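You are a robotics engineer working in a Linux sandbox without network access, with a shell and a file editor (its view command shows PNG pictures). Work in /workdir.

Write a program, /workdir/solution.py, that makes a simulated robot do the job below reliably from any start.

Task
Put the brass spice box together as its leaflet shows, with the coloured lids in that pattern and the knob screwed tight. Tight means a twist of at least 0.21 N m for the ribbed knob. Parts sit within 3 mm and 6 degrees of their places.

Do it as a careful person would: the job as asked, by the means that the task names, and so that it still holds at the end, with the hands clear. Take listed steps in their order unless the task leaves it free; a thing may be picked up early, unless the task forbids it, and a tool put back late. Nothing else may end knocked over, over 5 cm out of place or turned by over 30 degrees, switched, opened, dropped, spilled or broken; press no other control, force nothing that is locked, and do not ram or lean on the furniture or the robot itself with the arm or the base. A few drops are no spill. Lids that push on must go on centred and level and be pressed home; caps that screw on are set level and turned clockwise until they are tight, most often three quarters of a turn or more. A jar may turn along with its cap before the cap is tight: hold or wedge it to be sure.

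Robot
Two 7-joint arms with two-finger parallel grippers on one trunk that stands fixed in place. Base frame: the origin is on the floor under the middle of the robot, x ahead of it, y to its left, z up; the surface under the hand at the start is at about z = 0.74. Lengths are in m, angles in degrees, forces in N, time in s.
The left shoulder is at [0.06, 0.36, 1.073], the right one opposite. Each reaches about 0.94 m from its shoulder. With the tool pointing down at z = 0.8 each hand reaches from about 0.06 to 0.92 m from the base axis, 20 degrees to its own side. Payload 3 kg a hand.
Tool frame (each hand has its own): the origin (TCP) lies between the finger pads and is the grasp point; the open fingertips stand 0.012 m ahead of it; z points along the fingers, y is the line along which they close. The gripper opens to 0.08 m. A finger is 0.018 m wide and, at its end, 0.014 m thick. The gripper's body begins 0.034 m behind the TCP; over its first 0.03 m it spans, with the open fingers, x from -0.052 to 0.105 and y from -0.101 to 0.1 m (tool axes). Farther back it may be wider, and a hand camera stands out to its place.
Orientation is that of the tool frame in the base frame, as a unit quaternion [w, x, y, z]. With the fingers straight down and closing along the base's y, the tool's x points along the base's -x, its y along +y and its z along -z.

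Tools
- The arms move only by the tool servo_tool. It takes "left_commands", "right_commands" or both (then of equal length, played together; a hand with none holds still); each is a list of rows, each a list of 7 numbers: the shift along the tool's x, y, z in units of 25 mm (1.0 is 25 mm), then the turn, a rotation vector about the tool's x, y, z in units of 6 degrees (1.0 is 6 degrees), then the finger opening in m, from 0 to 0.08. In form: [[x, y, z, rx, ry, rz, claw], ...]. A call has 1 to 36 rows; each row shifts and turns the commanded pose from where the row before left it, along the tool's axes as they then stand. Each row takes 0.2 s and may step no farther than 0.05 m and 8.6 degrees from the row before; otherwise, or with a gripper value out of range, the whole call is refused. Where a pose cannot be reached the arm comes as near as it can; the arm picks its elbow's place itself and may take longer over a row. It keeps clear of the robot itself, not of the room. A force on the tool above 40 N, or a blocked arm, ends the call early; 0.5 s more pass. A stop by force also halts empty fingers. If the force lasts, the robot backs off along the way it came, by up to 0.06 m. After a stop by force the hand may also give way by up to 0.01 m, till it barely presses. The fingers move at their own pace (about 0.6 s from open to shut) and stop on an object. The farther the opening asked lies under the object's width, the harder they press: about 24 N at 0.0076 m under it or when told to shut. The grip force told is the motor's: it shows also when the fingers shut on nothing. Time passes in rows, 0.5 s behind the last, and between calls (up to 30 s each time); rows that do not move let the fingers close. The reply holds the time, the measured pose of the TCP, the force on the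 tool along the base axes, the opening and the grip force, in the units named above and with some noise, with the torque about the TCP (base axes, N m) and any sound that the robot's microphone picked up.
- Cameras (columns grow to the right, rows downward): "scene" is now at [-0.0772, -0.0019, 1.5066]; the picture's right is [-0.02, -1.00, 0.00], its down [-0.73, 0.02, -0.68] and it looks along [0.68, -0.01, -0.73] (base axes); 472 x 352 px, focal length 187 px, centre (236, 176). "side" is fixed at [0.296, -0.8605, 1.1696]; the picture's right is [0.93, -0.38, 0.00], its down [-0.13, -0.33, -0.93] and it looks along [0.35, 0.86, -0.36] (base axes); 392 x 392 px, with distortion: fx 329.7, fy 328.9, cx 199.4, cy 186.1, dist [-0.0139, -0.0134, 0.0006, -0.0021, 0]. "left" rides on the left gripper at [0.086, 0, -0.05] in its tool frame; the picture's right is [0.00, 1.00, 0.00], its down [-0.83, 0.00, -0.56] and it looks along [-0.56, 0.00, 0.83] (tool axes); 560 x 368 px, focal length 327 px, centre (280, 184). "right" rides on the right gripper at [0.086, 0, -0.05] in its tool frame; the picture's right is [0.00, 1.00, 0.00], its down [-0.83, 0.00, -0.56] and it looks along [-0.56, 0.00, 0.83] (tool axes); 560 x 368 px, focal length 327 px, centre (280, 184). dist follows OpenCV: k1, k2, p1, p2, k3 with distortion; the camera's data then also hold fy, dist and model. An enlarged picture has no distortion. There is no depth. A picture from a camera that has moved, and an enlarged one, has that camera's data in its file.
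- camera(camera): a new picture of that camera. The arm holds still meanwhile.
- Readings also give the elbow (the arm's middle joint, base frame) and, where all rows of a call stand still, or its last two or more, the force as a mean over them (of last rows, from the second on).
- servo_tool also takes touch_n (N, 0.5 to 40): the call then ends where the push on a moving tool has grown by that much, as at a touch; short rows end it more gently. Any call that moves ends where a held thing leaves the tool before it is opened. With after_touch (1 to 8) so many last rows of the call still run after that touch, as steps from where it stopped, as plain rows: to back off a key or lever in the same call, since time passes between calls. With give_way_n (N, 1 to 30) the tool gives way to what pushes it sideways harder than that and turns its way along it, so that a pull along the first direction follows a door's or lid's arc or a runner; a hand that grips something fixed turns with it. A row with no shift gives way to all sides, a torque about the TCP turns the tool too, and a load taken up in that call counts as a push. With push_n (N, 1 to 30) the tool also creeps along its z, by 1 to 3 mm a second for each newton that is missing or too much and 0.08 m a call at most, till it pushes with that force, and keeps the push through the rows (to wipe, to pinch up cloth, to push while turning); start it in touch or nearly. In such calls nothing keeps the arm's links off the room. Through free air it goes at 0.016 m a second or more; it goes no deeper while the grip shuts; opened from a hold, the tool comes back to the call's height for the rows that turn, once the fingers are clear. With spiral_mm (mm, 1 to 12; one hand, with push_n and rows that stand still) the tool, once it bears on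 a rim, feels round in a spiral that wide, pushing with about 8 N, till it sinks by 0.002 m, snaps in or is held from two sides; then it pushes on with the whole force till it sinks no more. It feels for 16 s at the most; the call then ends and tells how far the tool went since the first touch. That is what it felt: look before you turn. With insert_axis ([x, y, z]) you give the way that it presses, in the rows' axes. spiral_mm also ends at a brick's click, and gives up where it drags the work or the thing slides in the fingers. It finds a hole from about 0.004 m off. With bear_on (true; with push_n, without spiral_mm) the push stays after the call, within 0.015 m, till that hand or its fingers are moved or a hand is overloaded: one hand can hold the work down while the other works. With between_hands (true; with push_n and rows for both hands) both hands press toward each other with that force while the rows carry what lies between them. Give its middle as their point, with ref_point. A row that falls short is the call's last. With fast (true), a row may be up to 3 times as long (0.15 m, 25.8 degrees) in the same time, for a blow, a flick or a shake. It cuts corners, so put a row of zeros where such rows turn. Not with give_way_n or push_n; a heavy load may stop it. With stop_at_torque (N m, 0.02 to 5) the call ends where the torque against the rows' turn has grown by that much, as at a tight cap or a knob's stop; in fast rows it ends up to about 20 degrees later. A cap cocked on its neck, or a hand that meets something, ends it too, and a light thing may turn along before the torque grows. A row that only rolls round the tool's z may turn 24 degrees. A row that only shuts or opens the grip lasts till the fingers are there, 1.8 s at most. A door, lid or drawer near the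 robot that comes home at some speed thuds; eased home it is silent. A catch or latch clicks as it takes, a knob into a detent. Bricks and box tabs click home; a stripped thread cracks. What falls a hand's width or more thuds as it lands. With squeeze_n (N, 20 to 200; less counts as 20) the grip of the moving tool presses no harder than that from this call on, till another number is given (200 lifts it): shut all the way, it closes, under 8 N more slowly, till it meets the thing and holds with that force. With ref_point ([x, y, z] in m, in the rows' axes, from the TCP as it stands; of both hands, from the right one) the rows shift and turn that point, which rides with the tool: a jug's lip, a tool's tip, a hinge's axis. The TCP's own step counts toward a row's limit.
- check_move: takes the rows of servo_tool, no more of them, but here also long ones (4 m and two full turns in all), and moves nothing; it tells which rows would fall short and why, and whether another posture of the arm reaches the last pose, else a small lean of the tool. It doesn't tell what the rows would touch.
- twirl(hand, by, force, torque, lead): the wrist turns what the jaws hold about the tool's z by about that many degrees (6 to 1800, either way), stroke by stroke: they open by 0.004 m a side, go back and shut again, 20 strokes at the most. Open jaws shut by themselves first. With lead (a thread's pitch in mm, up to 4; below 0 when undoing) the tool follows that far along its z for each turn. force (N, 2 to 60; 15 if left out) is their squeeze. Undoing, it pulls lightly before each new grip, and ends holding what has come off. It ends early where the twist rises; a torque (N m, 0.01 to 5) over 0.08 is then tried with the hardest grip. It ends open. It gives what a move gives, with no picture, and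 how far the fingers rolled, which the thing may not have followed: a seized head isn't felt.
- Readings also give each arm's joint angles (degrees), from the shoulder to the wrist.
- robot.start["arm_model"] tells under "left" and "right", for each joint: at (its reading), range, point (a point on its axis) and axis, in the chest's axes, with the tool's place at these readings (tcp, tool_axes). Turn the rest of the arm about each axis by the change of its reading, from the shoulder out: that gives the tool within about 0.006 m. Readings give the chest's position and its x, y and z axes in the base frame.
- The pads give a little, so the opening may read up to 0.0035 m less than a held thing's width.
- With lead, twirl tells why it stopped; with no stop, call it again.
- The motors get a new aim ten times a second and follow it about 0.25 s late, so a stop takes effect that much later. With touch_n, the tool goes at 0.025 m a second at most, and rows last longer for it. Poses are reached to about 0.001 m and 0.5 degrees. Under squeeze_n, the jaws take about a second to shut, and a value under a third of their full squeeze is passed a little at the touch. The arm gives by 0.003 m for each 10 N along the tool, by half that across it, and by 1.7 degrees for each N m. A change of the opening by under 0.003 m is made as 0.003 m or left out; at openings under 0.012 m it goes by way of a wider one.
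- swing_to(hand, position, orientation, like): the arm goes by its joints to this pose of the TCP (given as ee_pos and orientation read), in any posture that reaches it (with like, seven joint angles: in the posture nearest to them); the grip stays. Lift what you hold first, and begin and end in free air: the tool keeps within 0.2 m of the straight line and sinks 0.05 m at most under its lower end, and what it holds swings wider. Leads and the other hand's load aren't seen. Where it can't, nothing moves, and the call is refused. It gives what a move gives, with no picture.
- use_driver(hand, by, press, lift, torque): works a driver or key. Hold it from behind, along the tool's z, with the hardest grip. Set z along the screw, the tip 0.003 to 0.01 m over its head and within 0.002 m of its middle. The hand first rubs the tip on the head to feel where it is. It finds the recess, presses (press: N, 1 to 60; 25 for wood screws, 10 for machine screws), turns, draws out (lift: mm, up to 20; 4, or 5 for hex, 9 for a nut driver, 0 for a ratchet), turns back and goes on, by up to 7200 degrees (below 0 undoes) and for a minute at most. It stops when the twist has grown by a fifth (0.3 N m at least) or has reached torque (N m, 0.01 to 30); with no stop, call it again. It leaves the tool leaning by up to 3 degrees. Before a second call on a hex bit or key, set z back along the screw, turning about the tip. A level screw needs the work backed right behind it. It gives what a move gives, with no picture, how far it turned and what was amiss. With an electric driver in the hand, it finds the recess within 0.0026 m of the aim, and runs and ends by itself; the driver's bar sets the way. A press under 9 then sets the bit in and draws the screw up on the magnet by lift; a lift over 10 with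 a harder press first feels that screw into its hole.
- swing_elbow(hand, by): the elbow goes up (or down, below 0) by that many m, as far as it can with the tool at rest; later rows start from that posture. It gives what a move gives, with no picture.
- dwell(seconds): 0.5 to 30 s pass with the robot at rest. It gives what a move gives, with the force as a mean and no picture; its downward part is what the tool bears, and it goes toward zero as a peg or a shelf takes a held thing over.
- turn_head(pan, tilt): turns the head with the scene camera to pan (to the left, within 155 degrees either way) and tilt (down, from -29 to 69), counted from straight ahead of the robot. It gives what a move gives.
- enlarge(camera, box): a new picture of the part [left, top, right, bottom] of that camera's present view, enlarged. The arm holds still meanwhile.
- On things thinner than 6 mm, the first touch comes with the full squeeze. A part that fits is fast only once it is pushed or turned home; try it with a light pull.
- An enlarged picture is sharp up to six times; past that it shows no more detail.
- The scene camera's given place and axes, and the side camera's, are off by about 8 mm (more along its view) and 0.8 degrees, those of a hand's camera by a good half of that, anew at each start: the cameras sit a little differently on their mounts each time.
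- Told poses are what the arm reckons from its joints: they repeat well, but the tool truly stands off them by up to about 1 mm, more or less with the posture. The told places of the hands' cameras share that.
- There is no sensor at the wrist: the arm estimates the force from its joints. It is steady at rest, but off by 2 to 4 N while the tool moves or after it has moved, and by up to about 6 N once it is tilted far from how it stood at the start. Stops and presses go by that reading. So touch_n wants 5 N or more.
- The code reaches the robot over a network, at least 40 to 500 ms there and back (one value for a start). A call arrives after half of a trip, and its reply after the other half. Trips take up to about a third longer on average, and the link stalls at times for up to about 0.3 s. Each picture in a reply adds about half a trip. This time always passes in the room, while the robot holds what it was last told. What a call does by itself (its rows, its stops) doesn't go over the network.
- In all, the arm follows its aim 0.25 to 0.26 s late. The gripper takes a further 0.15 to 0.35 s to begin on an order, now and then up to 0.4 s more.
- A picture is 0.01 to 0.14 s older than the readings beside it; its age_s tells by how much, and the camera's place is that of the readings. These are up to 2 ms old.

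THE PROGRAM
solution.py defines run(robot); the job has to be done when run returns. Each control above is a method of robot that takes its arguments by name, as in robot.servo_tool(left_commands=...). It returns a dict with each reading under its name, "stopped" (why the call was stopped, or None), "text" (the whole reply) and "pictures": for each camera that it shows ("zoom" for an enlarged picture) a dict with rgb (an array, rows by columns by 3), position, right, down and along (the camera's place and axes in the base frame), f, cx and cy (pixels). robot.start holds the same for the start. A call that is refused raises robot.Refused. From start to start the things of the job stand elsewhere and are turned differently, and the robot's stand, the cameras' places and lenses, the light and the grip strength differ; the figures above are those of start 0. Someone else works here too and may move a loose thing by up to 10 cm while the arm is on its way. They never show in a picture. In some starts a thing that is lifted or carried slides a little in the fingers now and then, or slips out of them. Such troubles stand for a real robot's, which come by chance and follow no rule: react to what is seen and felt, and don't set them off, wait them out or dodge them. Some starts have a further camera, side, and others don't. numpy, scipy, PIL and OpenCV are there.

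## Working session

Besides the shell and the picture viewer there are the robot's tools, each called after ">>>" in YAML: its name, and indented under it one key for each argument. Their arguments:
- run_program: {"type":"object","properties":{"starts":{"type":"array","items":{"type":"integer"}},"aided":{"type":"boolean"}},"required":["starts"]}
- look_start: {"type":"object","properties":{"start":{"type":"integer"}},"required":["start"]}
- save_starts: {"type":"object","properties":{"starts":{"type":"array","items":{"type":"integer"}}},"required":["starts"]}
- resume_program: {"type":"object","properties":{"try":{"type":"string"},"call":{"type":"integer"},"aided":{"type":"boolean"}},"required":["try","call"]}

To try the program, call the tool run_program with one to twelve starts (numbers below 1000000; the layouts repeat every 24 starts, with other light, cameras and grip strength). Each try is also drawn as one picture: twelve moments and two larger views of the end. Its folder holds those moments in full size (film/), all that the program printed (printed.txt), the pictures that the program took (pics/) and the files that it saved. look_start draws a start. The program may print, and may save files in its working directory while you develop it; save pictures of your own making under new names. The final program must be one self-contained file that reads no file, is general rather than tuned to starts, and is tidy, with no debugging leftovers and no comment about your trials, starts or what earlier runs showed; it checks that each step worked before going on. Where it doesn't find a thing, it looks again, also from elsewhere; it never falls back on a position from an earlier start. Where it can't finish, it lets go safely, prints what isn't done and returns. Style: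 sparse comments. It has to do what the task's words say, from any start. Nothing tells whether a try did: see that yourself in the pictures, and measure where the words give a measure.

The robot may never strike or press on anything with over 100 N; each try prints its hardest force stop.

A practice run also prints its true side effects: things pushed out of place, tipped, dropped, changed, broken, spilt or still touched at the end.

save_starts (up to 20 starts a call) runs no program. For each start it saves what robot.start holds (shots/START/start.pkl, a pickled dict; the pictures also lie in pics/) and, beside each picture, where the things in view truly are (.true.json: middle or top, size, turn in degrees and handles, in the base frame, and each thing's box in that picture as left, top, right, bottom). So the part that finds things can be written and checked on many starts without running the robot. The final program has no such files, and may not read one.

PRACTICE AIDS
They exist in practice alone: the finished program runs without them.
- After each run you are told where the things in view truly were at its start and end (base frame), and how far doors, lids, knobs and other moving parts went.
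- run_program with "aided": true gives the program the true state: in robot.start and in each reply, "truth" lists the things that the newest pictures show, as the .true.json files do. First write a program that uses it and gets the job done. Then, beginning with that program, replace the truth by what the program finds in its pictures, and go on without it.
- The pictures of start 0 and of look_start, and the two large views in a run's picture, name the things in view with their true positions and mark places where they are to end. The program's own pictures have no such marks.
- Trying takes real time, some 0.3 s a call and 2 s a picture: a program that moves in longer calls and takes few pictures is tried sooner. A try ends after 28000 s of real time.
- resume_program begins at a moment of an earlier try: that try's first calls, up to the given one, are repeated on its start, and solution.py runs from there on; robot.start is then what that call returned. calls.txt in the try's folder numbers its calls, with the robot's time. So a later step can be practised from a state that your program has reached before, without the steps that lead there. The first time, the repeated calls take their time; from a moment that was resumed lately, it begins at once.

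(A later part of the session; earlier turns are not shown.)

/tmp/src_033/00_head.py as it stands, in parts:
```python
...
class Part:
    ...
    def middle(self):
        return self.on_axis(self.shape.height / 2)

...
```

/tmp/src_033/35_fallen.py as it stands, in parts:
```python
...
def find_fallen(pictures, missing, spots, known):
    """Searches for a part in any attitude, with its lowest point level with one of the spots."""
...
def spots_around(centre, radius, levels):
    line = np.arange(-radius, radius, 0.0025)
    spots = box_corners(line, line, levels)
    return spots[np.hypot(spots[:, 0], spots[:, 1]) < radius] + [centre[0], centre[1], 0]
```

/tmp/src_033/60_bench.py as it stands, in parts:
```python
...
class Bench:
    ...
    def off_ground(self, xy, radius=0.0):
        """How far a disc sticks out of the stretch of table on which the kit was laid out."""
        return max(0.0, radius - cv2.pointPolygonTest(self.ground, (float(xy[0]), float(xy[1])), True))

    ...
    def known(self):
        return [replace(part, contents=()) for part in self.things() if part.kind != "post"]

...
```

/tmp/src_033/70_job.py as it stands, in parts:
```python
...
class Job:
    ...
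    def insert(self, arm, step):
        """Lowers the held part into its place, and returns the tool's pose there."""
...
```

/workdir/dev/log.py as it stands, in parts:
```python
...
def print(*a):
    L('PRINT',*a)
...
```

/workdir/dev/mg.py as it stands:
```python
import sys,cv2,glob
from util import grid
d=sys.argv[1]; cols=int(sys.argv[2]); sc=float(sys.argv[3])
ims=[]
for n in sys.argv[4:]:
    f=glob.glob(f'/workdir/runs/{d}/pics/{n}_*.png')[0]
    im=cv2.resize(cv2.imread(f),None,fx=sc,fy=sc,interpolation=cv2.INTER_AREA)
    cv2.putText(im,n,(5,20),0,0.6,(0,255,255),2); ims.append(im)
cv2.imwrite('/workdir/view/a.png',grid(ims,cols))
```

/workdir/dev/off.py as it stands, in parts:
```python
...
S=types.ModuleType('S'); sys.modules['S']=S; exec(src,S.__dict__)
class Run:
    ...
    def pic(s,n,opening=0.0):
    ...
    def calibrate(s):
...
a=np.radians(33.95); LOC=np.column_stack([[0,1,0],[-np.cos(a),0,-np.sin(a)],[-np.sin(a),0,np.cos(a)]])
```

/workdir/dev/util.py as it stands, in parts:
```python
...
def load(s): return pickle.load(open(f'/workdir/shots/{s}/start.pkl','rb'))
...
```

```bash
cd /workdir && grep -h "TEST" runs/037_start*/log.txt | cut -c1-190 | head -60; cat runs/034_start133/printed.txt
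```

```text
[129 186s] TEST r2 a180 touch [-2.1 -0.4  1.4] z0.8523 spiral [ 2.4  0.6 -1.3] 8s  it sank and bears ag turn [ 0.2  0.2 -0.4] F[0.0, 1.0, -0.7]  -> ENGAGED 0.798 F[0.2, 1.9, -5.1]
[153 231s] TEST r2.5 a300 touch [ 1.4 -2.1  1.8] z0.8532 spiral [-3.7  2.3 -1.4] 10s  it sank and bears ag turn [ 1.9  0.3 -0.2] F[2.4, -0.1, 0.2]  -> ENGAGED 0.798 F[0.7, 1.0, -6.0]
[177 270s] TEST r3 a135 touch [-1.7  2.   2. ] z0.8533 spiral [ 1.6  0.1 -1. ] 6s  it sank and bears ag turn [ 0.2 -0.1 -0.5] F[-0.2, -1.6, -0.7]  -> ENGAGED 0.798 F[-0.2, -0.7, -6.4]
[199 305s] TEST r0 a0 touch [ 0.4 -0.2 -1. ] z0.8522 spiral [-0.4 -1.7  0.2] 6s  it sank and bears ag turn [ 1.1  1.  -0.7] F[0.7, 3.0, -0.2]  -> ENGAGED 0.798 F[-1.0, 2.9, -5.7]
[224 344s] TEST r2 a270 touch [ 0.1 -2.5  0.6] z0.8539 spiral [-1.1  1.9 -1.6] 6s  it sank and bears ag turn [1.2 0.5 0.4] F[0.7, 2.6, 2.2]  -> ENGAGED 0.798 F[0.0, 2.1, -3.4]
[248 385s] TEST r2.5 a45 touch [ 0.9  1.4 -0.6] z0.8527 spiral [-3.4 -1.  -0.2] 10s  it sank and bears ag turn [ 0.2 -0.1 -0.5] F[-0.6, -0.1, -0.5]  -> ENGAGED 0.798 F[-2.6, 0.3, -4.8]
[271 423s] TEST r3 a0 touch [ 3.6 -0.3  0.9] z0.8543 spiral [-2.6 -0.2 -1.5] 8s  it sank and bears ag turn [ 0.8  0.  -0.5] F[-1.1, 0.3, 0.6]  -> ENGAGED 0.798 F[-1.0, 1.2, -5.3]
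[297 462s] TEST r1.5 a200 touch [-0.6 -0.5  0. ] z0.8531 spiral [ 1.2  0.6 -0.2] 4s  it sank and bears ag turn [ 0.2  0.3 -0.5] F[-1.4, 0.1, 1.7]  -> ENGAGED 0.797 F[-0.4, 2.4, -2.5]
[323 507s] TEST r1 a180 touch [-0.1  0.1  0.2] z0.8533 spiral [-0.7  1.2 -0.1] 11s  it sank and bears ag turn [ 0.4 -0.2 -0.5] F[-0.7, 1.4, 0.3]  -> ENGAGED 0.798 F[0.6, 0.1, -4.2]
[348 545s] TEST r2 a90 touch [0.5 2.2 0. ] z0.8531 spiral [-1.  -1.8  0.2] 6s  it sank and bears ag turn [ 0.4  0.1 -0.8] F[-0.4, -0.6, 1.7]  -> ENGAGED 0.798 F[-0.9, 2.6, -2.4]
[373 587s] TEST r3 a225 touch [-1.6 -2.1  1.4] z0.8549 spiral [ 2.6  3.8 -1.5] 9s  it sank and bears ag turn [-0.5 -0.2 -0.8] F[-0.8, -0.6, -0.2]  -> ENGAGED 0.798 F[-1.0, -1.2, -4.1]
[397 623s] TEST r0 a0 touch [0.7 0.3 0.1] z0.8536 spiral [1.1 0.8 0. ] 5s  it sank and bears ag turn [ 0.1  0.  -0.8] F[-2.1, 0.2, 2.8]  -> ENGAGED 0.798 F[-2.6, -1.1, -1.6]
[421 662s] TEST r1 a270 touch [ 0.8 -1.1  0.3] z0.8538 spiral [-2.1 -1.7 -0.1] 7s  it sank and bears ag turn [ 0.4  0.1 -0.6] F[2.7, 2.5, -0.3]  -> ENGAGED 0.798 F[0.6, 0.6, -4.9]
[444 699s] TEST r3 a90 touch [1.  2.5 1.5] z0.8550 spiral [ 2.2 -0.1 -0.8] 6s  it sank and bears ag turn [ 0.  -0.2 -0.4] F[-0.7, -2.1, 1.2]  -> ENGAGED 0.798 F[-3.1, -1.3, -5.4]
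[469 736s] TEST r2 a0 touch [ 1.7 -0.1 -0.8] z0.8546 spiral [-3.1  0.4  0.1] 4s  it sank and bears ag turn [ 0.  -0.5 -0.7] F[1.1, -1.4, 1.3]  -> ENGAGED 0.798 F[-0.2, 0.6, -4.9]
[125 183s] TEST r2 a180 touch [-2.1 -0.4  0.9] z0.8526 spiral [ 2.   0.4 -1.1] 7s  it sank and bears ag turn [ 0.1 -0.1 -0.5] F[-0.6, -0.5, 0.5]  -> ENGAGED 0.798 F[-0.6, -2.2, -4.0]
[148 222s] TEST r2.5 a300 touch [ 1.2 -1.7  0.8] z0.8525 spiral [-3.   0.7  0.1] 4s  it sank and bears ag turn [-0.2  0.  -0.7] F[0.0, 0.1, 1.4]  -> ENGAGED 0.798 F[1.5, -0.6, -3.2]
[171 260s] TEST r3 a135 touch [-1.5  2.5 -0.4] z0.8544 spiral [ 3.  -1.2 -1.5] 8s  it sank and bears ag turn [-0.5 -0.5 -0.7] F[-2.5, -3.1, 2.2]  -> ENGAGED 0.798 F[-1.5, -1.6, -1.8]
[196 300s] TEST r0 a0 touch [ 1.  -0.6 -1.9] z0.8530 spiral [-1.1  1.1  0.1] 7s  it sank and bears ag turn [-0.1 -0.1 -0.5] F[-2.4, 0.3, 1.9]  -> ENGAGED 0.798 F[-1.3, -1.3, -0.8]
[221 341s] TEST r2 a270 touch [-0.4 -3.  -0.3] z0.8546 spiral [-0.6  2.6 -1.6] 9s  it sank and bears ag turn [-0.1  0.1 -0.7] F[-1.2, -3.5, 1.6]  -> ENGAGED 0.798 F[-0.3, -1.1, -0.8]
[247 382s] TEST r2.5 a45 touch [2.  1.6 0. ] z0.8546 spiral [-0.7 -0.8 -1.2] 7s  it sank and bears ag turn [-1.  -0.8 -0.5] F[-4.2, 0.6, 2.1]  -> ENGAGED 0.798 F[-2.3, 0.4, -3.8]
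[273 424s] TEST r3 a0 touch [ 3.7 -0.1  0.3] z0.8552 spiral [-3.3  0.5 -1.4] 8s  it sank and bears ag turn [-0.9 -0.5 -0.8] F[-3.5, -0.8, 2.3]  -> ENGAGED 0.798 F[-1.7, -2.3, -3.2]
[298 473s] TEST r1.5 a200 touch [-1.1 -0.4 -0.1] z0.8545 spiral [-3.2  0.4 -1. ] 17s  turn [ 0.2 -0.6 -0.8] F[-4.4, 0.5, 9.3]  -> LOOSE 0.795 F[-2.7, 1.3, 0.6]
[320 509s] TEST r1 a180 touch [-1.4 -0.3 -0.1] z0.8549 spiral [ 2.7  0.4 -1.1] 6s  it sank and bears ag turn [-1.  -0.5 -0.8] F[-2.8, -1.4, 3.8]  -> ENGAGED 0.798 F[-0.2, -2.4, -2.3]
[341 546s] TEST r2 a90 touch [ 0.2  1.4 -0.8] z0.8541 spiral [ 1.8 -2.1 -0.5] 8s  it sank and bears ag turn [-0.5 -0.1 -0.4] F[-3.0, 0.7, 2.4]  -> ENGAGED 0.799 F[-0.2, -1.6, -4.0]
[366 587s] TEST r3 a225 touch [-1.8 -2.3  0.6] z0.8554 spiral [ 3.7  3.  -1.4] 8s  it sank and bears ag turn [-1.2 -0.4 -0.6] F[-5.0, 0.9, 3.0]  -> ENGAGED 0.798 F[-0.9, 0.3, -5.0]
[389 623s] TEST r0 a0 touch [ 0.8  0.3 -0.5] z0.8542 spiral [ 2.5  0.8 -0.5] 5s  it sank and bears ag turn [-1.7 -0.3 -0.5] F[-6.7, -1.9, 1.9]  -> ENGAGED 0.798 F[-2.2, -3.7, -3.8]
[413 660s] TEST r1 a270 touch [ 1.  -1.1 -0.6] z0.8544 spiral [ 1.4  2.  -0.2] 5s  it sank and bears ag turn [-1.4 -1.  -0.7] F[-2.9, -3.1, 5.1]  -> ENGAGED 0.798 F[-1.1, -3.5, -2.4]
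[438 700s] TEST r3 a90 touch [0.5 3.1 1.2] z0.8560 spiral [-0.7 -3.3 -1.8] 8s  it sank and bears ag turn [-0.2  0.  -0.5] F[-0.3, -1.4, -0.5]  -> ENGAGED 0.798 F[1.1, -0.7, -1.7]
[462 738s] TEST r2 a0 touch [ 2.4 -0.5  0. ] z0.8546 spiral [-2.9 -1.  -0.4] 6s  it sank and bears ag turn [-0.2  0.1 -0.7] F[-0.9, 0.2, 1.4]  -> ENGAGED 0.799 F[-1.9, -0.9, -3.4]
[127 175s] TEST r2 a180 touch [-1.7 -0.2 -1.2] z0.8515 spiral [ 3.5  2.6 -0.6] 9s  it sank and bears ag turn [ 0.3  0.  -0.5] F[-1.3, 2.0, -1.0]  -> ENGAGED 0.798 F[-0.5, 1.7, -6.5]
[150 218s] TEST r2.5 a300 touch [ 1.6 -2.8 -0.6] z0.8522 spiral [-2.2  1.4 -1.2] 12s  it sank and bears ag turn [ 0.5  0.1 -0.5] F[-0.2, 0.6, -0.6]  -> ENGAGED 0.798 F[-0.1, 0.2, -5.6]
[173 252s] TEST r3 a135 touch [-1.4  1.8  0.4] z0.8526 spiral [ 0.7 -0.1 -0.9] 5s  it sank and bears ag turn [ 0.2  0.2 -0.5] F[-0.1, -0.5, -0.1]  -> ENGAGED 0.797 F[0.0, -1.1, -5.0]
[197 285s] TEST r0 a0 touch [ 0.8 -0.1 -1. ] z0.8520 spiral [ 1.  -0.8  0.1] 4s  it sank and bears ag turn [ 0.   0.5 -0.5] F[-0.9, 1.2, -0.2]  -> ENGAGED 0.798 F[-0.2, -0.3, -4.4]
[220 317s] TEST r2 a270 touch [ 0.7 -1.5  0.1] z0.8526 spiral [-1.3  1.2 -0.2] 3s  it sank and bears ag turn [0.6 0.  0. ] F[4.1, 0.6, -1.4]  -> ENGAGED 0.798 F[0.9, 0.4, -4.1]
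[245 354s] TEST r2.5 a45 touch [1.9 0.7 0.1] z0.8527 spiral [-1.8 -2.1 -0.2] 6s  it sank and bears ag turn [ 0.4  0.3 -0.2] F[3.2, 0.8, -0.6]  -> ENGAGED 0.798 F[0.3, 0.7, -4.7]
[267 389s] TEST r3 a0 touch [3.6 0.3 1.4] z0.8542 spiral [-2.7 -0.8 -1. ] 8s  it sank and bears ag turn [ 0.3  0.3 -0.5] F[0.2, 0.9, 0.1]  -> ENGAGED 0.798 F[1.6, 0.9, -5.4]
[290 425s] TEST r1.5 a200 touch [-0.8 -0.6 -0.2] z0.8547 spiral [ 3.7  1.6 -1.5] 8s  it sank and bears ag turn [ 0.1 -0.4 -0.5] F[-1.3, 0.6, 0.1]  -> ENGAGED 0.798 F[-0.6, 1.4, -4.9]
[312 461s] TEST r1 a180 touch [-0.9 -0.4 -1.6] z0.8537 spiral [-1.4 -1.  -0.2] 8s  it sank and bears ag turn [ 0.5 -0.4 -0.7] F[1.4, 1.0, -0.9]  -> ENGAGED 0.798 F[0.8, 1.0, -5.6]
[333 495s] TEST r2 a90 touch [-0.2  1.9 -0. ] z0.8550 spiral [ 2.6 -0.4 -1.2] 8s  it sank and bears ag turn [-0.1 -0.1 -0.7] F[-0.8, -0.6, 0.3]  -> ENGAGED 0.798 F[0.2, 0.3, -5.4]
[358 534s] TEST r3 a225 touch [-1.9 -2.3  0.4] z0.8555 spiral [ 4.9  1.8 -1.6] 9s  it sank and bears ag turn [-0.1 -0.2 -0.6] F[-0.7, 1.3, 0.0]  -> ENGAGED 0.798 F[0.0, 0.9, -5.3]
[382 570s] TEST r0 a0 touch [-0.  -0.3  0.1] z0.8555 spiral [ 1.8  0.6 -1.4] 6s  it sank and bears ag turn [-0.1 -0.4 -0.5] F[-3.8, 0.6, 0.5]  -> ENGAGED 0.798 F[-1.4, 0.1, -5.0]
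[406 606s] TEST r1 a270 touch [ 0.1 -1.3  0.6] z0.8558 spiral [ 1.7  0.9 -1.1] 7s  it sank and bears ag turn [ 0.  -0.1 -0.9] F[-0.8, 0.2, -1.1]  -> ENGAGED 0.798 F[0.9, 0.4, -6.3]
[429 643s] TEST r3 a90 touch [0.3 2.7 1. ] z0.8563 spiral [-0.7 -1.3 -1.1] 9s  it sank and bears ag turn [-0.2 -0.2 -0.6] F[-1.8, 1.9, 0.7]  -> ENGAGED 0.798 F[1.6, 0.5, -4.9]
[451 674s] TEST r2 a0 touch [ 2.6 -0.1 -1.7] z0.8554 spiral [-1.6  0.8 -0.1] 4s  it sank and bears ag turn [ 0.2 -0.1 -0.5] F[-1.1, 1.8, 0.8]  -> ENGAGED 0.798 F[-0.2, 1.4, -4.0]
[153 206s] TEST r2 a180 touch [-3.2  0.2 -2.8] z0.8525 spiral [ 2.8  0.5 -0.3] 17s  turn [0.9 0.8 0. ] F[2.1, 0.3, 7.8]  -> LOOSE 0.795 F[0.7, -1.9, -0.1]
Looking again, as the green lid slipped out of the fingers.
Looking again, as the orange washer is not where it was seen.
Looking again, as the fingers did not close on the knob.
Looking again, as the knob is not where it was seen.
Looking again, as the knob is not where it was seen.
Looking again, as no knob is to be seen.
Looking again, as no knob is to be seen.
Looking again, as the knob is not where it was seen.
Looking again, as the knob is not where it was seen.
Looking again, as no knob is to be seen.
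Looking again, as the knob is not where it was seen.
Looking again, as the knob is not where it was seen.
Looking again, as the knob is not where it was seen.
Looking again, as the knob slipped out of the fingers.
Looking again, as the knob is not where it was seen.
The spice box is put together, and its knob is tightened with 0.42 N m.
```

```bash
cd /workdir/dev && cat > /tmp/l133.py <<'E'
import sys; sys.path.insert(0,'/workdir/dev')
from off import *
r=Run('034_start133')
for n,f in zip(r.N,r.F):
    j=json.load(open(f[:-4]+'.json'))
    p=np.array(j['position']); a=np.array(j['along']); t=(0.75-p[2])/a[2]
    if n>330: print(n,f.split('_')[-1][0],p.round(2),(p+t*a)[:2].round(2))
E
python /tmp/l133.py | awk '{printf "%s | ", $0; if (NR%3==0) print ""}' | head -90
```

```text
338 r [ 0.55 -0.09  0.9 ] [0.57 0.01] | 342 r [ 0.68 -0.35  0.87] [ 0.75 -0.3 ] | 346 r [ 0.68 -0.35  0.83] [ 0.72 -0.31] | 
352 r [ 0.68 -0.35  0.81] [ 0.71 -0.32] | 357 r [ 0.54 -0.04  0.89] [0.54 0.06] | 362 r [ 0.54 -0.04  0.9 ] [0.54 0.07] | 
366 r [ 0.77 -0.39  0.86] [ 0.87 -0.35] | 370 r [ 0.78 -0.39  0.82] [ 0.83 -0.36] | 376 r [ 0.78 -0.38  0.8 ] [ 0.82 -0.37] | 
380 r [ 0.68 -0.25  0.85] [ 0.7  -0.34] | 386 r [ 0.7  -0.43  0.87] [ 0.7  -0.34] | 388 r [ 0.7  -0.43  0.83] [ 0.7  -0.37] | 
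395 r [ 0.7  -0.43  0.81] [ 0.7  -0.38] | 399 r [ 0.49 -0.04  0.89] [0.49 0.06] | 406 r [ 0.49 -0.04  0.91] [0.49 0.07] | 
411 r [ 0.73 -0.44  0.88] [ 0.78 -0.38] | 415 r [ 0.73 -0.44  0.83] [ 0.76 -0.4 ] | 418 r [ 0.73 -0.44  0.81] [ 0.76 -0.41] | 
427 r [ 0.51 -0.11  1.16] [ 0.74 -0.11] | 430 r [ 0.34 -0.11  1.16] [ 0.41 -0.11] | 433 r [ 0.49 -0.36  1.16] [ 0.72 -0.36] | 
440 l [0.51 0.11 1.16] [0.74 0.11] | 443 l [0.34 0.11 1.16] [0.41 0.11] | 446 l [0.49 0.36 1.16] [0.72 0.36] | 
452 r [ 0.57 -0.26  0.87] [ 0.63 -0.2 ] | 454 r [ 0.57 -0.26  0.83] [ 0.61 -0.22] | 461 r [ 0.57 -0.26  0.81] [ 0.6  -0.23] | 
465 r [ 0.5  -0.07  0.89] [0.45 0.01] | 472 r [ 0.5  -0.07  0.91] [0.44 0.02] | 476 r [ 0.72 -0.08  0.85] [ 0.82 -0.01] | 
480 r [ 0.73 -0.07  0.81] [ 0.78 -0.03] | 487 r [ 0.73 -0.07  0.79] [ 0.77 -0.04] | 491 r [ 0.62 -0.07  0.84] [ 0.71 -0.02] | 
498 r [ 0.65 -0.09  0.87] [ 0.7  -0.02] | 500 r [ 0.66 -0.09  0.83] [ 0.68 -0.05] | 503 r [ 0.66 -0.09  0.81] [ 0.68 -0.06] | 
507 r [ 0.47 -0.13  0.89] [ 0.48 -0.04] | 513 r [ 0.47 -0.13  0.91] [ 0.49 -0.03] | 517 r [0.4  0.04 1.  ] [ 0.56 -0.02] | 
520 r [ 0.5  -0.12  1.  ] [0.52 0.05] | 523 r [0.63 0.02 1.  ] [ 0.46 -0.01] | 529 l [0.6 0.3 0.9] [0.68 0.24] | 
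533 l [0.6  0.31 0.88] [0.67 0.25] | 537 l [0.6  0.31 0.84] [0.65 0.27] | 541 l [0.5  0.08 0.91] [ 0.51 -0.02] | 
548 l [0.5  0.08 0.92] [ 0.52 -0.03] | 552 l [0.79 0.36 0.84] [0.87 0.28] | 556 l [0.8  0.35 0.79] [0.84 0.31] | 
563 r [ 0.57 -0.27  1.16] [ 0.8  -0.27] | 566 r [ 0.4  -0.27  1.16] [ 0.47 -0.27] | 569 r [ 0.55 -0.52  1.16] [ 0.77 -0.52] | 
575 l [0.57 0.27 1.16] [0.79 0.27] | 578 l [0.4  0.27 1.16] [0.47 0.27] | 581 l [0.55 0.52 1.16] [0.78 0.52] | 
584 l [0.78 0.22 0.9 ] [0.88 0.3 ] | 587 l [0.77 0.35 0.89] [0.89 0.26] | 590 l [0.9  0.32 0.93] [0.85 0.27] | 
595 l [0.87 0.27 0.9 ] [0.87 0.27] | 599 l [0.88 0.24 0.86] [0.88 0.25] | 605 l [0.88 0.24 0.84] [0.88 0.24] | 
609 l [0.71 0.24 0.89] [0.71 0.24] | 615 l [0.63 0.33 0.86] [0.69 0.28] | 620 l [0.63 0.33 0.82] [0.67 0.3 ] | 
625 l [0.63 0.33 0.8 ] [0.66 0.31] | 629 l [0.5  0.08 0.92] [ 0.51 -0.03] | 636 l [0.5  0.08 0.94] [ 0.52 -0.04] | 
640 l [0.74 0.21 0.87] [0.8  0.16] | 644 l [0.74 0.21 0.84] [0.79 0.17] | 650 l [0.74 0.21 0.81] [0.77 0.18] | 
655 l [ 0.43 -0.01  0.94] [0.55 0.01] | 672 r [ 0.47 -0.23  1.16] [ 0.7  -0.23] | 675 r [ 0.3  -0.23  1.16] [ 0.37 -0.23] | 
678 r [ 0.45 -0.48  1.16] [ 0.67 -0.48] | 683 l [0.47 0.23 1.16] [0.7  0.23] | 686 l [0.3  0.23 1.16] [0.37 0.23] | 
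690 l [0.45 0.48 1.16] [0.67 0.48] | 694 l [0.27 0.07 0.87] [0.33 0.01] | 700 r [ 0.56 -0.2   1.16] [ 0.79 -0.2 ] | 
703 r [ 0.39 -0.2   1.16] [ 0.46 -0.2 ] | 706 r [ 0.54 -0.45  1.16] [ 0.76 -0.45] | 712 l [0.56 0.2  1.16] [0.79 0.2 ] | 
715 l [0.39 0.2  1.16] [0.46 0.2 ] | 718 l [0.54 0.45 1.16] [0.77 0.45] | 722 l [0.45 0.48 0.87] [0.52 0.45] | 
729 r [ 0.51 -0.11  1.16] [ 0.73 -0.11] | 732 r [ 0.34 -0.11  1.16] [ 0.41 -0.11] | 735 r [ 0.49 -0.36  1.16] [ 0.72 -0.36] | 
741 l [0.51 0.11 1.16] [0.74 0.11] | 744 l [0.34 0.11 1.16] [0.41 0.11] | 747 l [0.49 0.36 1.16] [0.71 0.36] | 
752 r [0.4  0.04 1.04] [ 0.58 -0.03] | 755 r [ 0.5  -0.12  1.04] [0.52 0.08] | 758 r [0.63 0.02 1.04] [ 0.43 -0.01] | 
764 l [ 0.25 -0.01  0.91] [0.36 0.01] | 767 l [0.35 0.09 0.91] [ 0.33 -0.02] | 770 l [ 0.41 -0.03  0.91] [0.31 0.02] | 
773 l [0.48 0.4  0.91] [0.51 0.51] | 776 l [0.43 0.53 0.91] [0.52 0.47] | 779 l [0.56 0.54 0.91] [0.48 0.47] | 
785 r [ 0.57 -0.27  1.16] [ 0.8  -0.27] | 789 r [ 0.4  -0.27  1.16] [ 0.47 -0.27] | 792 r [ 0.55 -0.52  1.16] [ 0.78 -0.52] | 
797 l [0.57 0.27 1.16] [0.8  0.27] | 800 l [0.4  0.27 1.16] [0.47 0.27] | 803 l [0.55 0.52 1.16] [0.77 0.52] | 
808 r [0.4  0.04 1.04] [ 0.58 -0.03] | 811 r [ 0.5  -0.12  1.04] [0.52 0.08] | 814 r [0.63 0.02 1.04] [ 0.43 -0.01] | 
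820 l [ 0.25 -0.01  0.91] [0.36 0.01] | 823 l [0.35 0.09 0.91] [ 0.33 -0.02] | 826 l [ 0.41 -0.03  0.91] [0.31 0.01] | 
829 l [0.46 0.4  0.91] [0.49 0.51] | 832 l [0.41 0.52 0.91] [0.51 0.47] | 835 l [0.5  0.53 0.93] [0.47 0.46] | 
841 r [ 0.47 -0.23  1.16] [ 0.7  -0.23] | 844 r [ 0.3  -0.23  1.16] [ 0.37 -0.23] | 847 r [ 0.45 -0.48  1.16] [ 0.68 -0.48] | 
853 l [0.47 0.23 1.16] [0.7  0.23] | 856 l [0.3  0.23 1.16] [0.37 0.23] | 859 l [0.45 0.48 1.16] [0.67 0.48] | 
863 l [0.4  0.06 0.87] [0.34 0.01] | 869 r [ 0.56 -0.2   1.16] [ 0.78 -0.2 ] | 872 r [ 0.39 -0.2   1.16] [ 0.46 -0.2 ] | 
875 r [ 0.54 -0.45  1.16] [ 0.76 -0.45] | 881 l [0.56 0.2  1.16] [0.79 0.2 ] | 884 l [0.39 0.2  1.16] [0.46 0.2 ] | 
887 l [0.54 0.45 1.16] [0.77 0.45] | 891 l [0.49 0.52 0.87] [0.53 0.44] | 897 r [ 0.51 -0.11  1.16] [ 0.74 -0.11] | 
901 r [ 0.34 -0.11  1.16] [ 0.41 -0.11] | 904 r [ 0.49 -0.36  1.16] [ 0.71 -0.36] | 910 l [0.51 0.11 1.16] [0.74 0.11] | 
913 l [0.34 0.11 1.16] [0.41 0.11] | 916 l [0.49 0.36 1.16] [0.72 0.36] | 921 r [0.4  0.04 1.04] [ 0.59 -0.03] | 
924 r [ 0.5  -0.12  1.04] [0.52 0.08] | 927 r [0.63 0.02 1.04] [ 0.43 -0.01] | 932 l [ 0.25 -0.    0.91] [0.36 0.01] | 
935 l [0.34 0.09 0.91] [ 0.33 -0.02] | 939 l [ 0.41 -0.02  0.91] [0.31 0.02] | 942 l [0.51 0.37 0.91] [0.54 0.48] | 
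945 l [0.46 0.5  0.91] [0.56 0.44] | 948 l [0.6  0.51 0.91] [0.52 0.44] | 951 l [0.5  0.42 0.91] [0.52 0.52] | 
954 l [0.44 0.54 0.91] [0.54 0.49] | 957 l [0.44 0.52 0.92] [0.5  0.49] | 963 r [ 0.57 -0.27  1.16] [ 0.8  -0.27] | 
966 r [ 0.4  -0.27  1.16] [ 0.47 -0.27] | 969 r [ 0.55 -0.52  1.16] [ 0.77 -0.52] | 975 l [0.57 0.27 1.16] [0.79 0.27] | 
978 l [0.4  0.27 1.16] [0.47 0.27] | 981 l [0.55 0.52 1.16] [0.77 0.52] | 986 r [0.4  0.04 1.04] [ 0.58 -0.03] | 
989 r [ 0.5  -0.12  1.04] [0.52 0.08] | 992 r [0.63 0.02 1.04] [ 0.43 -0.01] | 997 l [ 0.25 -0.01  0.91] [0.36 0.01] | 
1000 l [0.35 0.09 0.91] [ 0.33 -0.02] | 1003 l [ 0.42 -0.03  0.91] [0.31 0.01] | 1007 l [0.21 0.05 0.81] [0.33 0.01] | 
1017 l [ 0.49 -0.13  0.9 ] [ 0.51 -0.09] | 1026 r [ 0.47 -0.23  1.16] [ 0.7  -0.23] | 1029 r [ 0.3  -0.23  1.16] [ 0.37 -0.23] | 
1032 r [ 0.45 -0.48  1.16] [ 0.68 -0.48] | 1038 l [0.47 0.23 1.16] [0.7  0.23] | 1041 l [0.3  0.23 1.16] [0.37 0.23] | 
1044 l [0.45 0.48 1.16] [0.68 0.48] | 1050 r [ 0.44 -0.23  0.88] [ 0.46 -0.15] | 1057 r [ 0.56 -0.2   1.16] [ 0.79 -0.2 ] | 
1060 r [ 0.39 -0.2   1.16] [ 0.46 -0.2 ] | 1064 r [ 0.54 -0.45  1.16] [ 0.76 -0.45] | 1069 l [0.56 0.2  1.16] [0.79 0.2 ] | 
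1072 l [0.39 0.2  1.16] [0.46 0.2 ] | 1075 l [0.54 0.45 1.16] [0.77 0.45] | 1080 r [ 0.4  -0.1   0.91] [ 0.49 -0.16] | 
1083 r [ 0.45 -0.23  0.91] [ 0.48 -0.12] | 1086 r [ 0.56 -0.15  0.91] [ 0.45 -0.14] | 1091 r [ 0.47 -0.13  0.9 ] [ 0.47 -0.13] | 
1099 r [ 0.52 -0.18  0.91] [ 0.53 -0.14] | 1109 r [ 0.51 -0.11  1.16] [ 0.74 -0.11] | 1112 r [ 0.34 -0.11  1.16] [ 0.41 -0.11] | 
1116 r [ 0.49 -0.36  1.16] [ 0.71 -0.36] | 1121 l [0.51 0.11 1.16] [0.73 0.11] | 1124 l [0.34 0.11 1.16] [0.41 0.11] | 
1127 l [0.49 0.36 1.16] [0.71 0.36] | 1133 r [ 0.44 -0.26  0.87] [ 0.49 -0.19] | 1140 r [ 0.57 -0.27  1.16] [ 0.79 -0.27] | 
1143 r [ 0.4  -0.27  1.16] [ 0.47 -0.27] | 1146 r [ 0.55 -0.52  1.16] [ 0.77 -0.52] | 1151 l [0.57 0.27 1.16] [0.8  0.27] | 
1154 l [0.4  0.27 1.16] [0.47 0.27] | 1157 l [0.55 0.52 1.16] [0.77 0.52] | 1162 r [ 0.44 -0.14  0.91] [ 0.52 -0.21] | 
1165 r [ 0.47 -0.27  0.91] [ 0.51 -0.17] | 1168 r [ 0.59 -0.21  0.91] [ 0.48 -0.19] | 1172 r [ 0.51 -0.24  0.89] [ 0.5  -0.19] | 
1182 r [ 0.52 -0.36  0.81] [ 0.5  -0.24] | 1192 r [ 0.47 -0.23  1.16] [ 0.7  -0.23] | 1195 r [ 0.3  -0.23  1.16] [ 0.37 -0.23] | 
1198 r [ 0.45 -0.48  1.16] [ 0.68 -0.48] | 1203 l [0.47 0.23 1.16] [0.7  0.23] | 1206 l [0.3  0.23 1.16] [0.37 0.23] | 
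1209 l [0.45 0.48 1.16] [0.67 0.48] | 1215 r [ 0.44 -0.31  0.87] [ 0.5  -0.25] | 1222 r [ 0.56 -0.2   1.16] [ 0.79 -0.2 ] | 
1225 r [ 0.39 -0.2   1.16] [ 0.46 -0.2 ] | 1228 r [ 0.54 -0.45  1.16] [ 0.76 -0.45] | 1233 l [0.56 0.2  1.16] [0.78 0.2 ] | 
1236 l [0.39 0.2  1.16] [0.46 0.2 ] | 1239 l [0.54 0.45 1.16] [0.76 0.45] | 1244 r [ 0.44 -0.19  0.91] [ 0.52 -0.27] | 
1247 r [ 0.46 -0.33  0.91] [ 0.52 -0.23] | 1251 r [ 0.58 -0.28  0.91] [ 0.48 -0.25] | 1255 r [ 0.5  -0.23  0.9 ] [ 0.5  -0.25] | 
1264 r [ 0.54 -0.4   0.82] [ 0.54 -0.29] | 1274 r [ 0.51 -0.11  1.16] [ 0.74 -0.11] | 1277 r [ 0.34 -0.11  1.16] [ 0.41 -0.11] | 
1280 r [ 0.49 -0.36  1.16] [ 0.71 -0.36] | 1285 l [0.51 0.11 1.16] [0.74 0.11] | 1288 l [0.34 0.11 1.16] [0.41 0.11] | 
1291 l [0.49 0.36 1.16] [0.71 0.36] | 1297 r [ 0.47 -0.35  0.87] [ 0.54 -0.3 ] | 1299 r [ 0.47 -0.35  0.84] [ 0.52 -0.32] | 
1305 r [ 0.47 -0.35  0.81] [ 0.5  -0.33] | 1312 r [ 0.57 -0.27  1.16] [ 0.79 -0.27] | 1316 r [ 0.4  -0.27  1.16] [ 0.47 -0.27] | 
1319 r [ 0.55 -0.52  1.16] [ 0.77 -0.52] | 1324 l [0.57 0.27 1.16] [0.8  0.27] | 1327 l [0.4  0.27 1.16] [0.47 0.27] | 
1330 l [0.55 0.52 1.16] [0.77 0.52] | 1336 r [ 0.49 -0.38  0.87] [ 0.52 -0.3 ] | 1343 r [ 0.47 -0.23  1.16] [ 0.69 -0.23] | 
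1346 r [ 0.3  -0.23  1.16] [ 0.37 -0.23] | 1349 r [ 0.45 -0.48  1.16] [ 0.67 -0.48] | 1354 l [0.47 0.23 1.16] [0.7  0.23] | 
1357 l [0.3  0.23 1.16] [0.37 0.23] | 1360 l [0.45 0.48 1.16] [0.67 0.48] | 1365 r [ 0.47 -0.23  0.91] [ 0.54 -0.32] | 
1368 r [ 0.47 -0.37  0.91] [ 0.54 -0.28] | 1371 r [ 0.6  -0.33  0.91] [ 0.5  -0.29] | 1375 r [ 0.41 -0.31  0.84] [ 0.51 -0.3 ] | 
1384 r [ 0.56 -0.26  0.9 ] [ 0.52 -0.27] | 1396 r [ 0.56 -0.2   1.16] [ 0.79 -0.2 ] | 1399 r [ 0.39 -0.2   1.16] [ 0.46 -0.2 ] | 
1402 r [ 0.54 -0.45  1.16] [ 0.76 -0.45] | 1407 l [0.56 0.2  1.16] [0.79 0.2 ] | 1410 l [0.39 0.2  1.16] [0.46 0.2 ] | 
1413 l [0.54 0.45 1.16] [0.76 0.45] | 1419 r [ 0.52 -0.32  0.87] [ 0.58 -0.26] | 1421 r [ 0.51 -0.32  0.84] [ 0.56 -0.28] | 
1427 r [ 0.51 -0.32  0.81] [ 0.55 -0.29] | 1431 r [ 0.6  -0.01  0.94] [0.47 0.  ] | 1455 r [ 0.6  -0.01  0.96] [0.46 0.  ] | 
1465 r [ 0.6  -0.01  0.95] [0.46 0.  ] | 1548 r [ 0.6  -0.01  0.95] [0.46 0.  ] | 
```

```bash
cd /workdir/dev && cat > /tmp/s133.py <<'E'
import sys; sys.path.insert(0,'/workdir/dev')
from off import *
from multiprocessing import Pool
r=Run('034_start133'); b=r.calibrate()
knob=b.steps[-1]
b.tin.contents=tuple(b.steps[:-1]); b.loose=[]
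def job(a):
    ns,c=a
    P=[r.pic(n) for n in ns]
    spots=S.spots_around(np.array(c),0.025,[S.TABLE,S.TABLE+0.005])
    q=S.find_fallen(P,knob,spots,b.known())
    return ns,q.middle.round(3),round(q.lean),round(q.score,3),round(b.off_ground(q.middle),3)
J=[((764,767,770),(0.335,0.007)),((820,823,826),(0.335,0.007)),((932,935,939),(0.335,0.007)),((997,1000,1003),(0.335,0.007)),
((773,776,779),(0.505,0.485)),((829,832,835),(0.49,0.48)),((942,945,948),(0.54,0.455)),((951,954,957),(0.52,0.495)),
((1080,1083,1086),(0.475,-0.14)),((1162,1165,1168),(0.505,-0.19)),((1244,1247,1251),(0.505,-0.25)),((1365,1368,1371),(0.525,-0.295))]
with Pool(4) as p:
    for x in p.imap(job,J): print(x)
E
nproc; time python /tmp/s133.py; python mg.py 034_start133 3 0.7 764 767 770 773 776 779
```

```text
2
((764, 767, 770), array([0.333, 0.009, 0.755]), 180, 0.614, 0.092)
((820, 823, 826), array([0.333, 0.009, 0.755]), 179, 0.52, 0.092)
((932, 935, 939), array([0.333, 0.009, 0.755]), 178, 0.571, 0.093)
((997, 1000, 1003), array([0.333, 0.009, 0.755]), 180, 0.663, 0.092)
((773, 776, 779), array([0.52 , 0.511, 0.758]), 103, 0.187, 0.215)
((829, 832, 835), array([0.511, 0.504, 0.748]), 86, 0.123, 0.213)
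((942, 945, 948), array([0.533, 0.432, 0.759]), 63, 0.223, 0.143)
((951, 954, 957), array([0.531, 0.509, 0.748]), 98, 0.08, 0.208)
((1080, 1083, 1086), array([ 0.467, -0.147,  0.752]), 66, 0.711, 0.0)
((1162, 1165, 1168), array([ 0.499, -0.192,  0.752]), 72, 0.603, 0.0)
((1244, 1247, 1251), array([ 0.499, -0.249,  0.752]), 67, 0.73, 0.0)
((1365, 1368, 1371), array([ 0.523, -0.3  ,  0.752]), 67, 0.731, 0.0)
real	0m51.778s
user	1m31.023s
sys	0m1.239s
```

View /workdir/view/a.png

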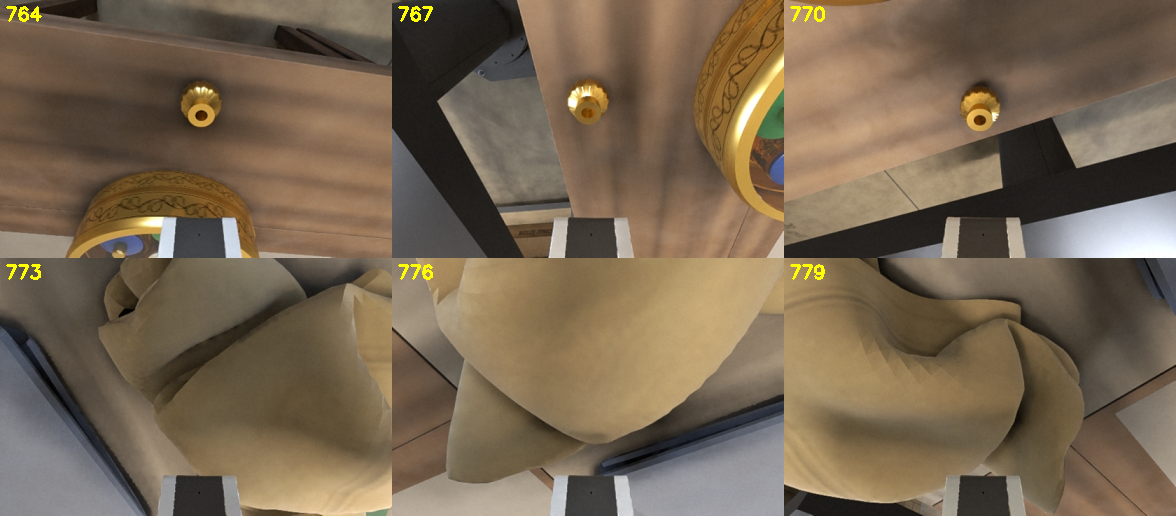

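```bash
cd /workdir && python - <<'E'
import glob,re,numpy as np
rows=[]
for f in sorted(glob.glob('runs/*/log.txt')):
    for l in open(f):
        m=re.search(r'FALLEN (.*?) n(\d) at \[(.*?)\] -> \((\S+) (\S+).*lean (\d+) score (\S+) cpu \d+ T\[(.*?) ([\d.]+) \[(.*?)\]\]',l)
        if m:
            e=np.linalg.norm([float(v) for v in m.group(10).split()])
            rows.append((float(m.group(7)),e,m.group(1),m.group(8),m.group(4),m.group(5),m.group(6),f.split('/')[1]))
print(len(rows))
print('false:'); 
for r in sorted([r for r in rows if r[1]>8 or r[2].split()[-1] not in r[3]],reverse=True)[:14]: print(r)
print('true:',sorted(r[0] for r in rows if r[1]<=8 and r[2].split()[-1] in r[3]))
E
```

```text
449
false:
(0.94, np.float64(48.518037882832814), 'orange washer', 'glazed cover', '0.5851', '0.2437', '1', '023_start3')
(0.93, np.float64(198.5371501759809), 'orange washer', 'white cup lid', '0.8413', '0.3545', '1', '032_start107')
(0.92, np.float64(281.55816450602174), 'orange washer', 'blue cup lid', '0.8528', '0.3138', '0', '025_start12')
(0.91, np.float64(262.6137848628666), 'orange washer', 'glazed cover', '0.8529', '0.3137', '0', '022_start12')
(0.91, np.float64(262.6137848628666), 'orange washer', 'glazed cover', '0.8527', '0.3136', '0', '024_start12')
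(0.91, np.float64(107.05606008068857), 'orange washer', 'spice cup', '0.8006', '0.1428', '89', '027_start56')
(0.91, np.float64(57.55866572463264), 'orange washer', 'glazed cover', '0.5591', '0.2034', '0', '023_start12')
(0.91, np.float64(34.48187929913333), 'orange washer', 'glazed cover', '0.6653', '0.1269', '0', '027_start56')
(0.9, np.float64(262.50523804297694), 'orange washer', 'glazed cover', '0.8528', '0.3136', '0', '023_start12')
(0.89, np.float64(317.1545364644813), 'orange washer', 'glazed cover', '0.8527', '0.3132', '0', '025_start12')
(0.89, np.float64(262.50523804297694), 'orange washer', 'glazed cover', '0.8529', '0.3137', '0', '025_start12')
(0.89, np.float64(143.00699283601483), 'orange washer', 'glazed cover', '0.7000', '0.3399', '180', '023_start12')
(0.87, np.float64(262.6137848628666), 'orange washer', 'glazed cover', '0.8529', '0.3137', '0', '023_start12')
(0.86, np.float64(143.68716017793656), 'orange washer', 'glazed cover', '0.7006', '0.3398', '0', '022_start12')
true: [0.51, 0.53, 0.55, 0.58, 0.6, 0.6, 0.61, 0.61, 0.61, 0.61, 0.61, 0.61, 0.61, 0.62, 0.62, 0.62, 0.62, 0.62, 0.62, 0.62, 0.62, 0.62, 0.62, 0.62, 0.63, 0.63, 0.63, 0.63, 0.63, 0.63, 0.63, 0.63, 0.63, 0.63, 0.64, 0.64, 0.64, 0.64, 0.64, 0.64, 0.64, 0.64, 0.64, 0.64, 0.65, 0.65, 0.65, 0.65, 0.65, 0.65, 0.65, 0.65, 0.65, 0.66, 0.66, 0.66, 0.66, 0.66, 0.67, 0.67, 0.67, 0.67, 0.67, 0.67, 0.67, 0.67, 0.68, 0.68, 0.68, 0.69, 0.69, 0.69, 0.69, 0.7, 0.7, 0.7, 0.71, 0.71, 0.72, 0.72, 0.72, 0.72, 0.73, 0.73, 0.73, 0.76, 0.78, 0.81, 0.81, 0.81, 0.81, 0.81, 0.82, 0.85, 0.86, 0.86, 0.86, 0.87, 0.88, 0.88, 0.89, 0.89, 0.89, 0.89, 0.89, 0.9, 0.9, 0.9, 0.9, 0.9, 0.9, 0.9, 0.9, 0.91, 0.91, 0.91, 0.92, 0.93, 0.93, 0.94]
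```

```bash
cd /workdir && cat dev/src/45_clear.py; grep -n "def find_clutter" -A28 dev/src/30_find.py
```

```text
def shell(xs, ys, zs, spacing):
    """Points on the faces of a box."""
    points = box_corners(*(np.linspace(*span, int(abs(span[1] - span[0]) / spacing) + 2) for span in (xs, ys, zs)))
    return points[((points == points.min(0)) | (points == points.max(0))).any(1)]


HAND_BODY = np.vstack([shell((-0.022, 0.022), (-0.102, 0.102), (-0.06, -0.034), 0.02),
                       shell((-0.032, 0.032), (-0.102, 0.102), (-0.10, -0.075), 0.035),
                       shell((-0.052, -0.03), (-0.018, 0.018), (-0.088, -0.042), 0.025),
                       shell((0.068, 0.106), (-0.018, 0.018), (-0.088, -0.045), 0.025),
                       *(ring(0.055, z, 12) for z in (-0.12, -0.16, -0.2, -0.25))])
FOREARM = np.array([[x, y, 0.05 - 0.4 * abs(x)]
                    for x in np.arange(-0.04, 0.14, 0.02) for y in np.linspace(-0.1, 0.1, 13)])
SIGHT_LINE = np.linspace((0.086, 0.0, -0.05), (0.025, 0.0, 0.005), 6)


def hand_points(opening):
    inner = opening / 2
    finger = np.vstack([shell((-0.009, 0.009), (inner, inner + 0.0136), (-0.007, FINGERTIP), 0.008),
                        shell((-0.0105, 0.0105), (inner + 0.01, inner + 0.026), (-0.034, -0.022), 0.015)])
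    return np.vstack([finger, finger * [1, -1, 1], HAND_BODY])


def underside(p):
    """The height of the lowest point of the hand's body."""
    return p[2] + (HAND_BODY @ tool_axes(p)[2]).min()


def disc(radius, height):
    return np.vstack([ring(r, height, int(r / 0.002) + 1) for r in np.linspace(0, radius, int(radius / 0.012) + 2)])


def hull_of(part, margin):
    top = max([inner.pose[2] + inner.shape.height for inner in part.contents] + [part.shape.height])
    rim = min(top, 0.062 if part.contents else GLASS_TOP)
    radius = part.shape.radius + margin
    return part.pose[:3] + np.vstack([ring(radius, 0), ring(radius, rim + margin), ring(0.016, top + margin)])


def tubes_of(part):
    """A part as upright tubes: (x, y, inner radius, outer radius, top)."""
    x, y, z = part.pose[:3]
    tubes = {"tin": [(0.089, 0.097, 0.031), (-1, 0.097, SEAT_TOP)],
             "lid": [(-1, 0.0215, 0.010), (-1, 0.0065, 0.020)],
             "cover": [(-1, 0.0975, GLASS_TOP), (-1, 0.011, BOSS_TOP), (-1, 0.004, 0.067)]}
    return [(x, y, inner, outer, z + top) for inner, outer, top in
            tubes.get(part.kind, [(-1, part.shape.radius, part.shape.height)])]


def clearance(points, poses, parts, boards):
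    """For each pose of the tool, the least distance (up to 0.03 m) from its points to the parts and leaflets."""
    least = np.full(len(poses), 0.03)
    tubes = np.array([tube for part in parts for tube in tubes_of(part)]).reshape(-1, 5)
    for index, p in enumerate(poses):
        world = p[:3] + points @ tool_axes(p).T
        low = world[world[:, 2] < tubes[:, 4].max(initial=0) + 0.03]
        x, y, inner, outer, top = tubes[np.hypot(*(tubes[:, :2] - p[:2]).T) < tubes[:, 3] + 0.25].T[..., None]
        radius = np.hypot(low[:, 0] - x, low[:, 1] - y)
        beside, above = np.maximum(inner - radius, radius - outer), low[:, 2] - top
        away = np.where((beside > 0) & (above > 0), np.hypot(beside, above), np.maximum(beside, above))
        to_boards = [board.distance(world).min() for board in boards]
        least[index] = min(away.min(initial=0.03), underside(p) - TABLE, *to_boards)
    return least


157:def find_clutter(pictures):
158-    """Posts that stand for whatever coloured things are left in the pictures."""
159-    xs, ys, zs = np.arange(0.25, 1.0, 0.012), np.arange(-0.66, 0.6, 0.012), TABLE + np.arange(0.004, 0.06, 0.01)
160-    columns = box_corners(xs, ys, zs).reshape(-1, len(zs), 3)
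161-    heights = np.cumprod(seen_mean(pictures, "any", columns)[0] > 0.7, axis=1).sum(1)
162-    return [Part("post", "", pose(column[height - 1])) for column, height in zip(columns, heights) if height]
163-
164-
```

```bash
cd /workdir && python - <<'E'
import glob,re,numpy as np
rows=[]
for f in sorted(glob.glob('runs/*/log.txt')):
    for l in open(f):
        m=re.search(r'FALLEN (.*?) n(\d) at \[(.*?)\] -> \((\S+) (\S+).*lean (\d+) score (\S+) cpu \d+ T\[(.*?) ([\d.]+) \[(.*?)\]\]',l)
        if m:
            e=np.linalg.norm([float(v) for v in m.group(10).split()])
            rows.append((float(m.group(7)),round(float(e)),m.group(1),m.group(8),m.group(4),m.group(5),m.group(6),f.split('/')[1]))
for r in sorted([r for r in rows if (r[1]>8 or r[2].split()[-1] not in r[3]) and 0.4<r[0]<0.7],reverse=True)[:40]: print(r)
E
```

```text
(0.69, 0, 'cup', '', '0.6999', '-0.0606', '180', '024_start3')
(0.68, 0, 'cup', '', '0.4609', '-0.1594', '180', '024_start2')
(0.67, 217, 'knob', 'spice cup', '0.7244', '-0.0734', '67', '026_start49')
(0.66, 43, 'knob', 'glazed cover', '0.6413', '0.2382', '181', '023_start12')
(0.59, 448, 'blue lid', 'spice cup', '0.6191', '-0.5126', '66', '025_start1')
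(0.58, 396, 'blue lid', 'spice cup', '0.6009', '-0.4711', '72', '025_start1')
(0.58, 392, 'blue lid', 'spice cup', '0.5891', '-0.4701', '70', '025_start1')
(0.58, 278, 'green lid', 'red cup lid', '0.7902', '-0.4010', '109', '025_start2')
(0.58, 275, 'green lid', 'red cup lid', '0.5850', '-0.3504', '91', '025_start2')
(0.58, 255, 'green lid', 'red cup lid', '0.7651', '-0.3855', '66', '025_start2')
(0.57, 255, 'green lid', 'red cup lid', '0.7729', '-0.3709', '120', '025_start2')
(0.57, 245, 'green lid', 'red cup lid', '0.6997', '-0.3574', '103', '025_start2')
(0.57, 236, 'green lid', 'red cup lid', '0.7708', '-0.3510', '118', '025_start2')
(0.57, 235, 'green lid', 'red cup lid', '0.7696', '-0.3503', '119', '025_start2')
(0.56, 280, 'green lid', 'red cup lid', '0.7844', '-0.4017', '126', '025_start2')
(0.56, 269, 'green lid', 'red cup lid', '0.7093', '-0.3833', '64', '025_start2')
(0.56, 261, 'green lid', 'red cup lid', '0.6034', '-0.3243', '106', '025_start2')
(0.55, 470, 'blue lid', 'spice cup', '0.5352', '-0.5509', '140', '025_start1')
(0.55, 413, 'blue lid', 'spice cup', '0.6005', '-0.4708', '72', '025_start1')
(0.55, 396, 'blue lid', 'spice cup', '0.6036', '-0.4704', '75', '025_start1')
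(0.55, 396, 'blue lid', 'spice cup', '0.6018', '-0.4705', '73', '025_start1')
(0.55, 394, 'blue lid', 'spice cup', '0.5927', '-0.4711', '72', '025_start1')
(0.55, 392, 'blue lid', 'spice cup', '0.5506', '-0.4581', '93', '025_start1')
(0.55, 260, 'green lid', 'red cup lid', '0.6035', '-0.3243', '107', '025_start2')
(0.55, 253, 'green lid', 'red cup lid', '0.7715', '-0.3693', '120', '025_start2')
(0.55, 247, 'green lid', 'red cup lid', '0.7648', '-0.3624', '137', '025_start2')
(0.55, 222, 'green lid', 'red cup lid', '0.7705', '-0.3360', '121', '025_start2')
(0.54, 399, 'blue lid', 'spice cup', '0.5863', '-0.4772', '101', '025_start1')
(0.54, 392, 'blue lid', 'spice cup', '0.5884', '-0.4701', '69', '025_start1')
(0.54, 392, 'blue lid', 'spice cup', '0.5880', '-0.4700', '68', '025_start1')
(0.54, 285, 'green lid', 'red cup lid', '0.7909', '-0.4090', '109', '025_start2')
(0.54, 267, 'green lid', 'red cup lid', '0.5910', '-0.3221', '108', '025_start2')
(0.54, 252, 'green lid', 'red cup lid', '0.7830', '-0.3662', '121', '025_start2')
(0.54, 252, 'green lid', 'red cup lid', '0.7677', '-0.3801', '73', '025_start2')
(0.54, 235, 'green lid', 'red cup lid', '0.7505', '-0.3503', '136', '025_start2')
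(0.54, 231, 'green lid', 'red cup lid', '0.7736', '-0.3444', '118', '025_start2')
(0.53, 467, 'blue lid', 'spice cup', '0.5279', '-0.5488', '136', '025_start1')
(0.53, 438, 'blue lid', 'spice cup', '0.5078', '-0.5143', '114', '025_start1')
(0.53, 415, 'blue lid', 'spice cup', '0.5601', '-0.4932', '145', '025_start1')
(0.53, 414, 'blue lid', 'spice cup', '0.5994', '-0.4734', '133', '025_start1')
```

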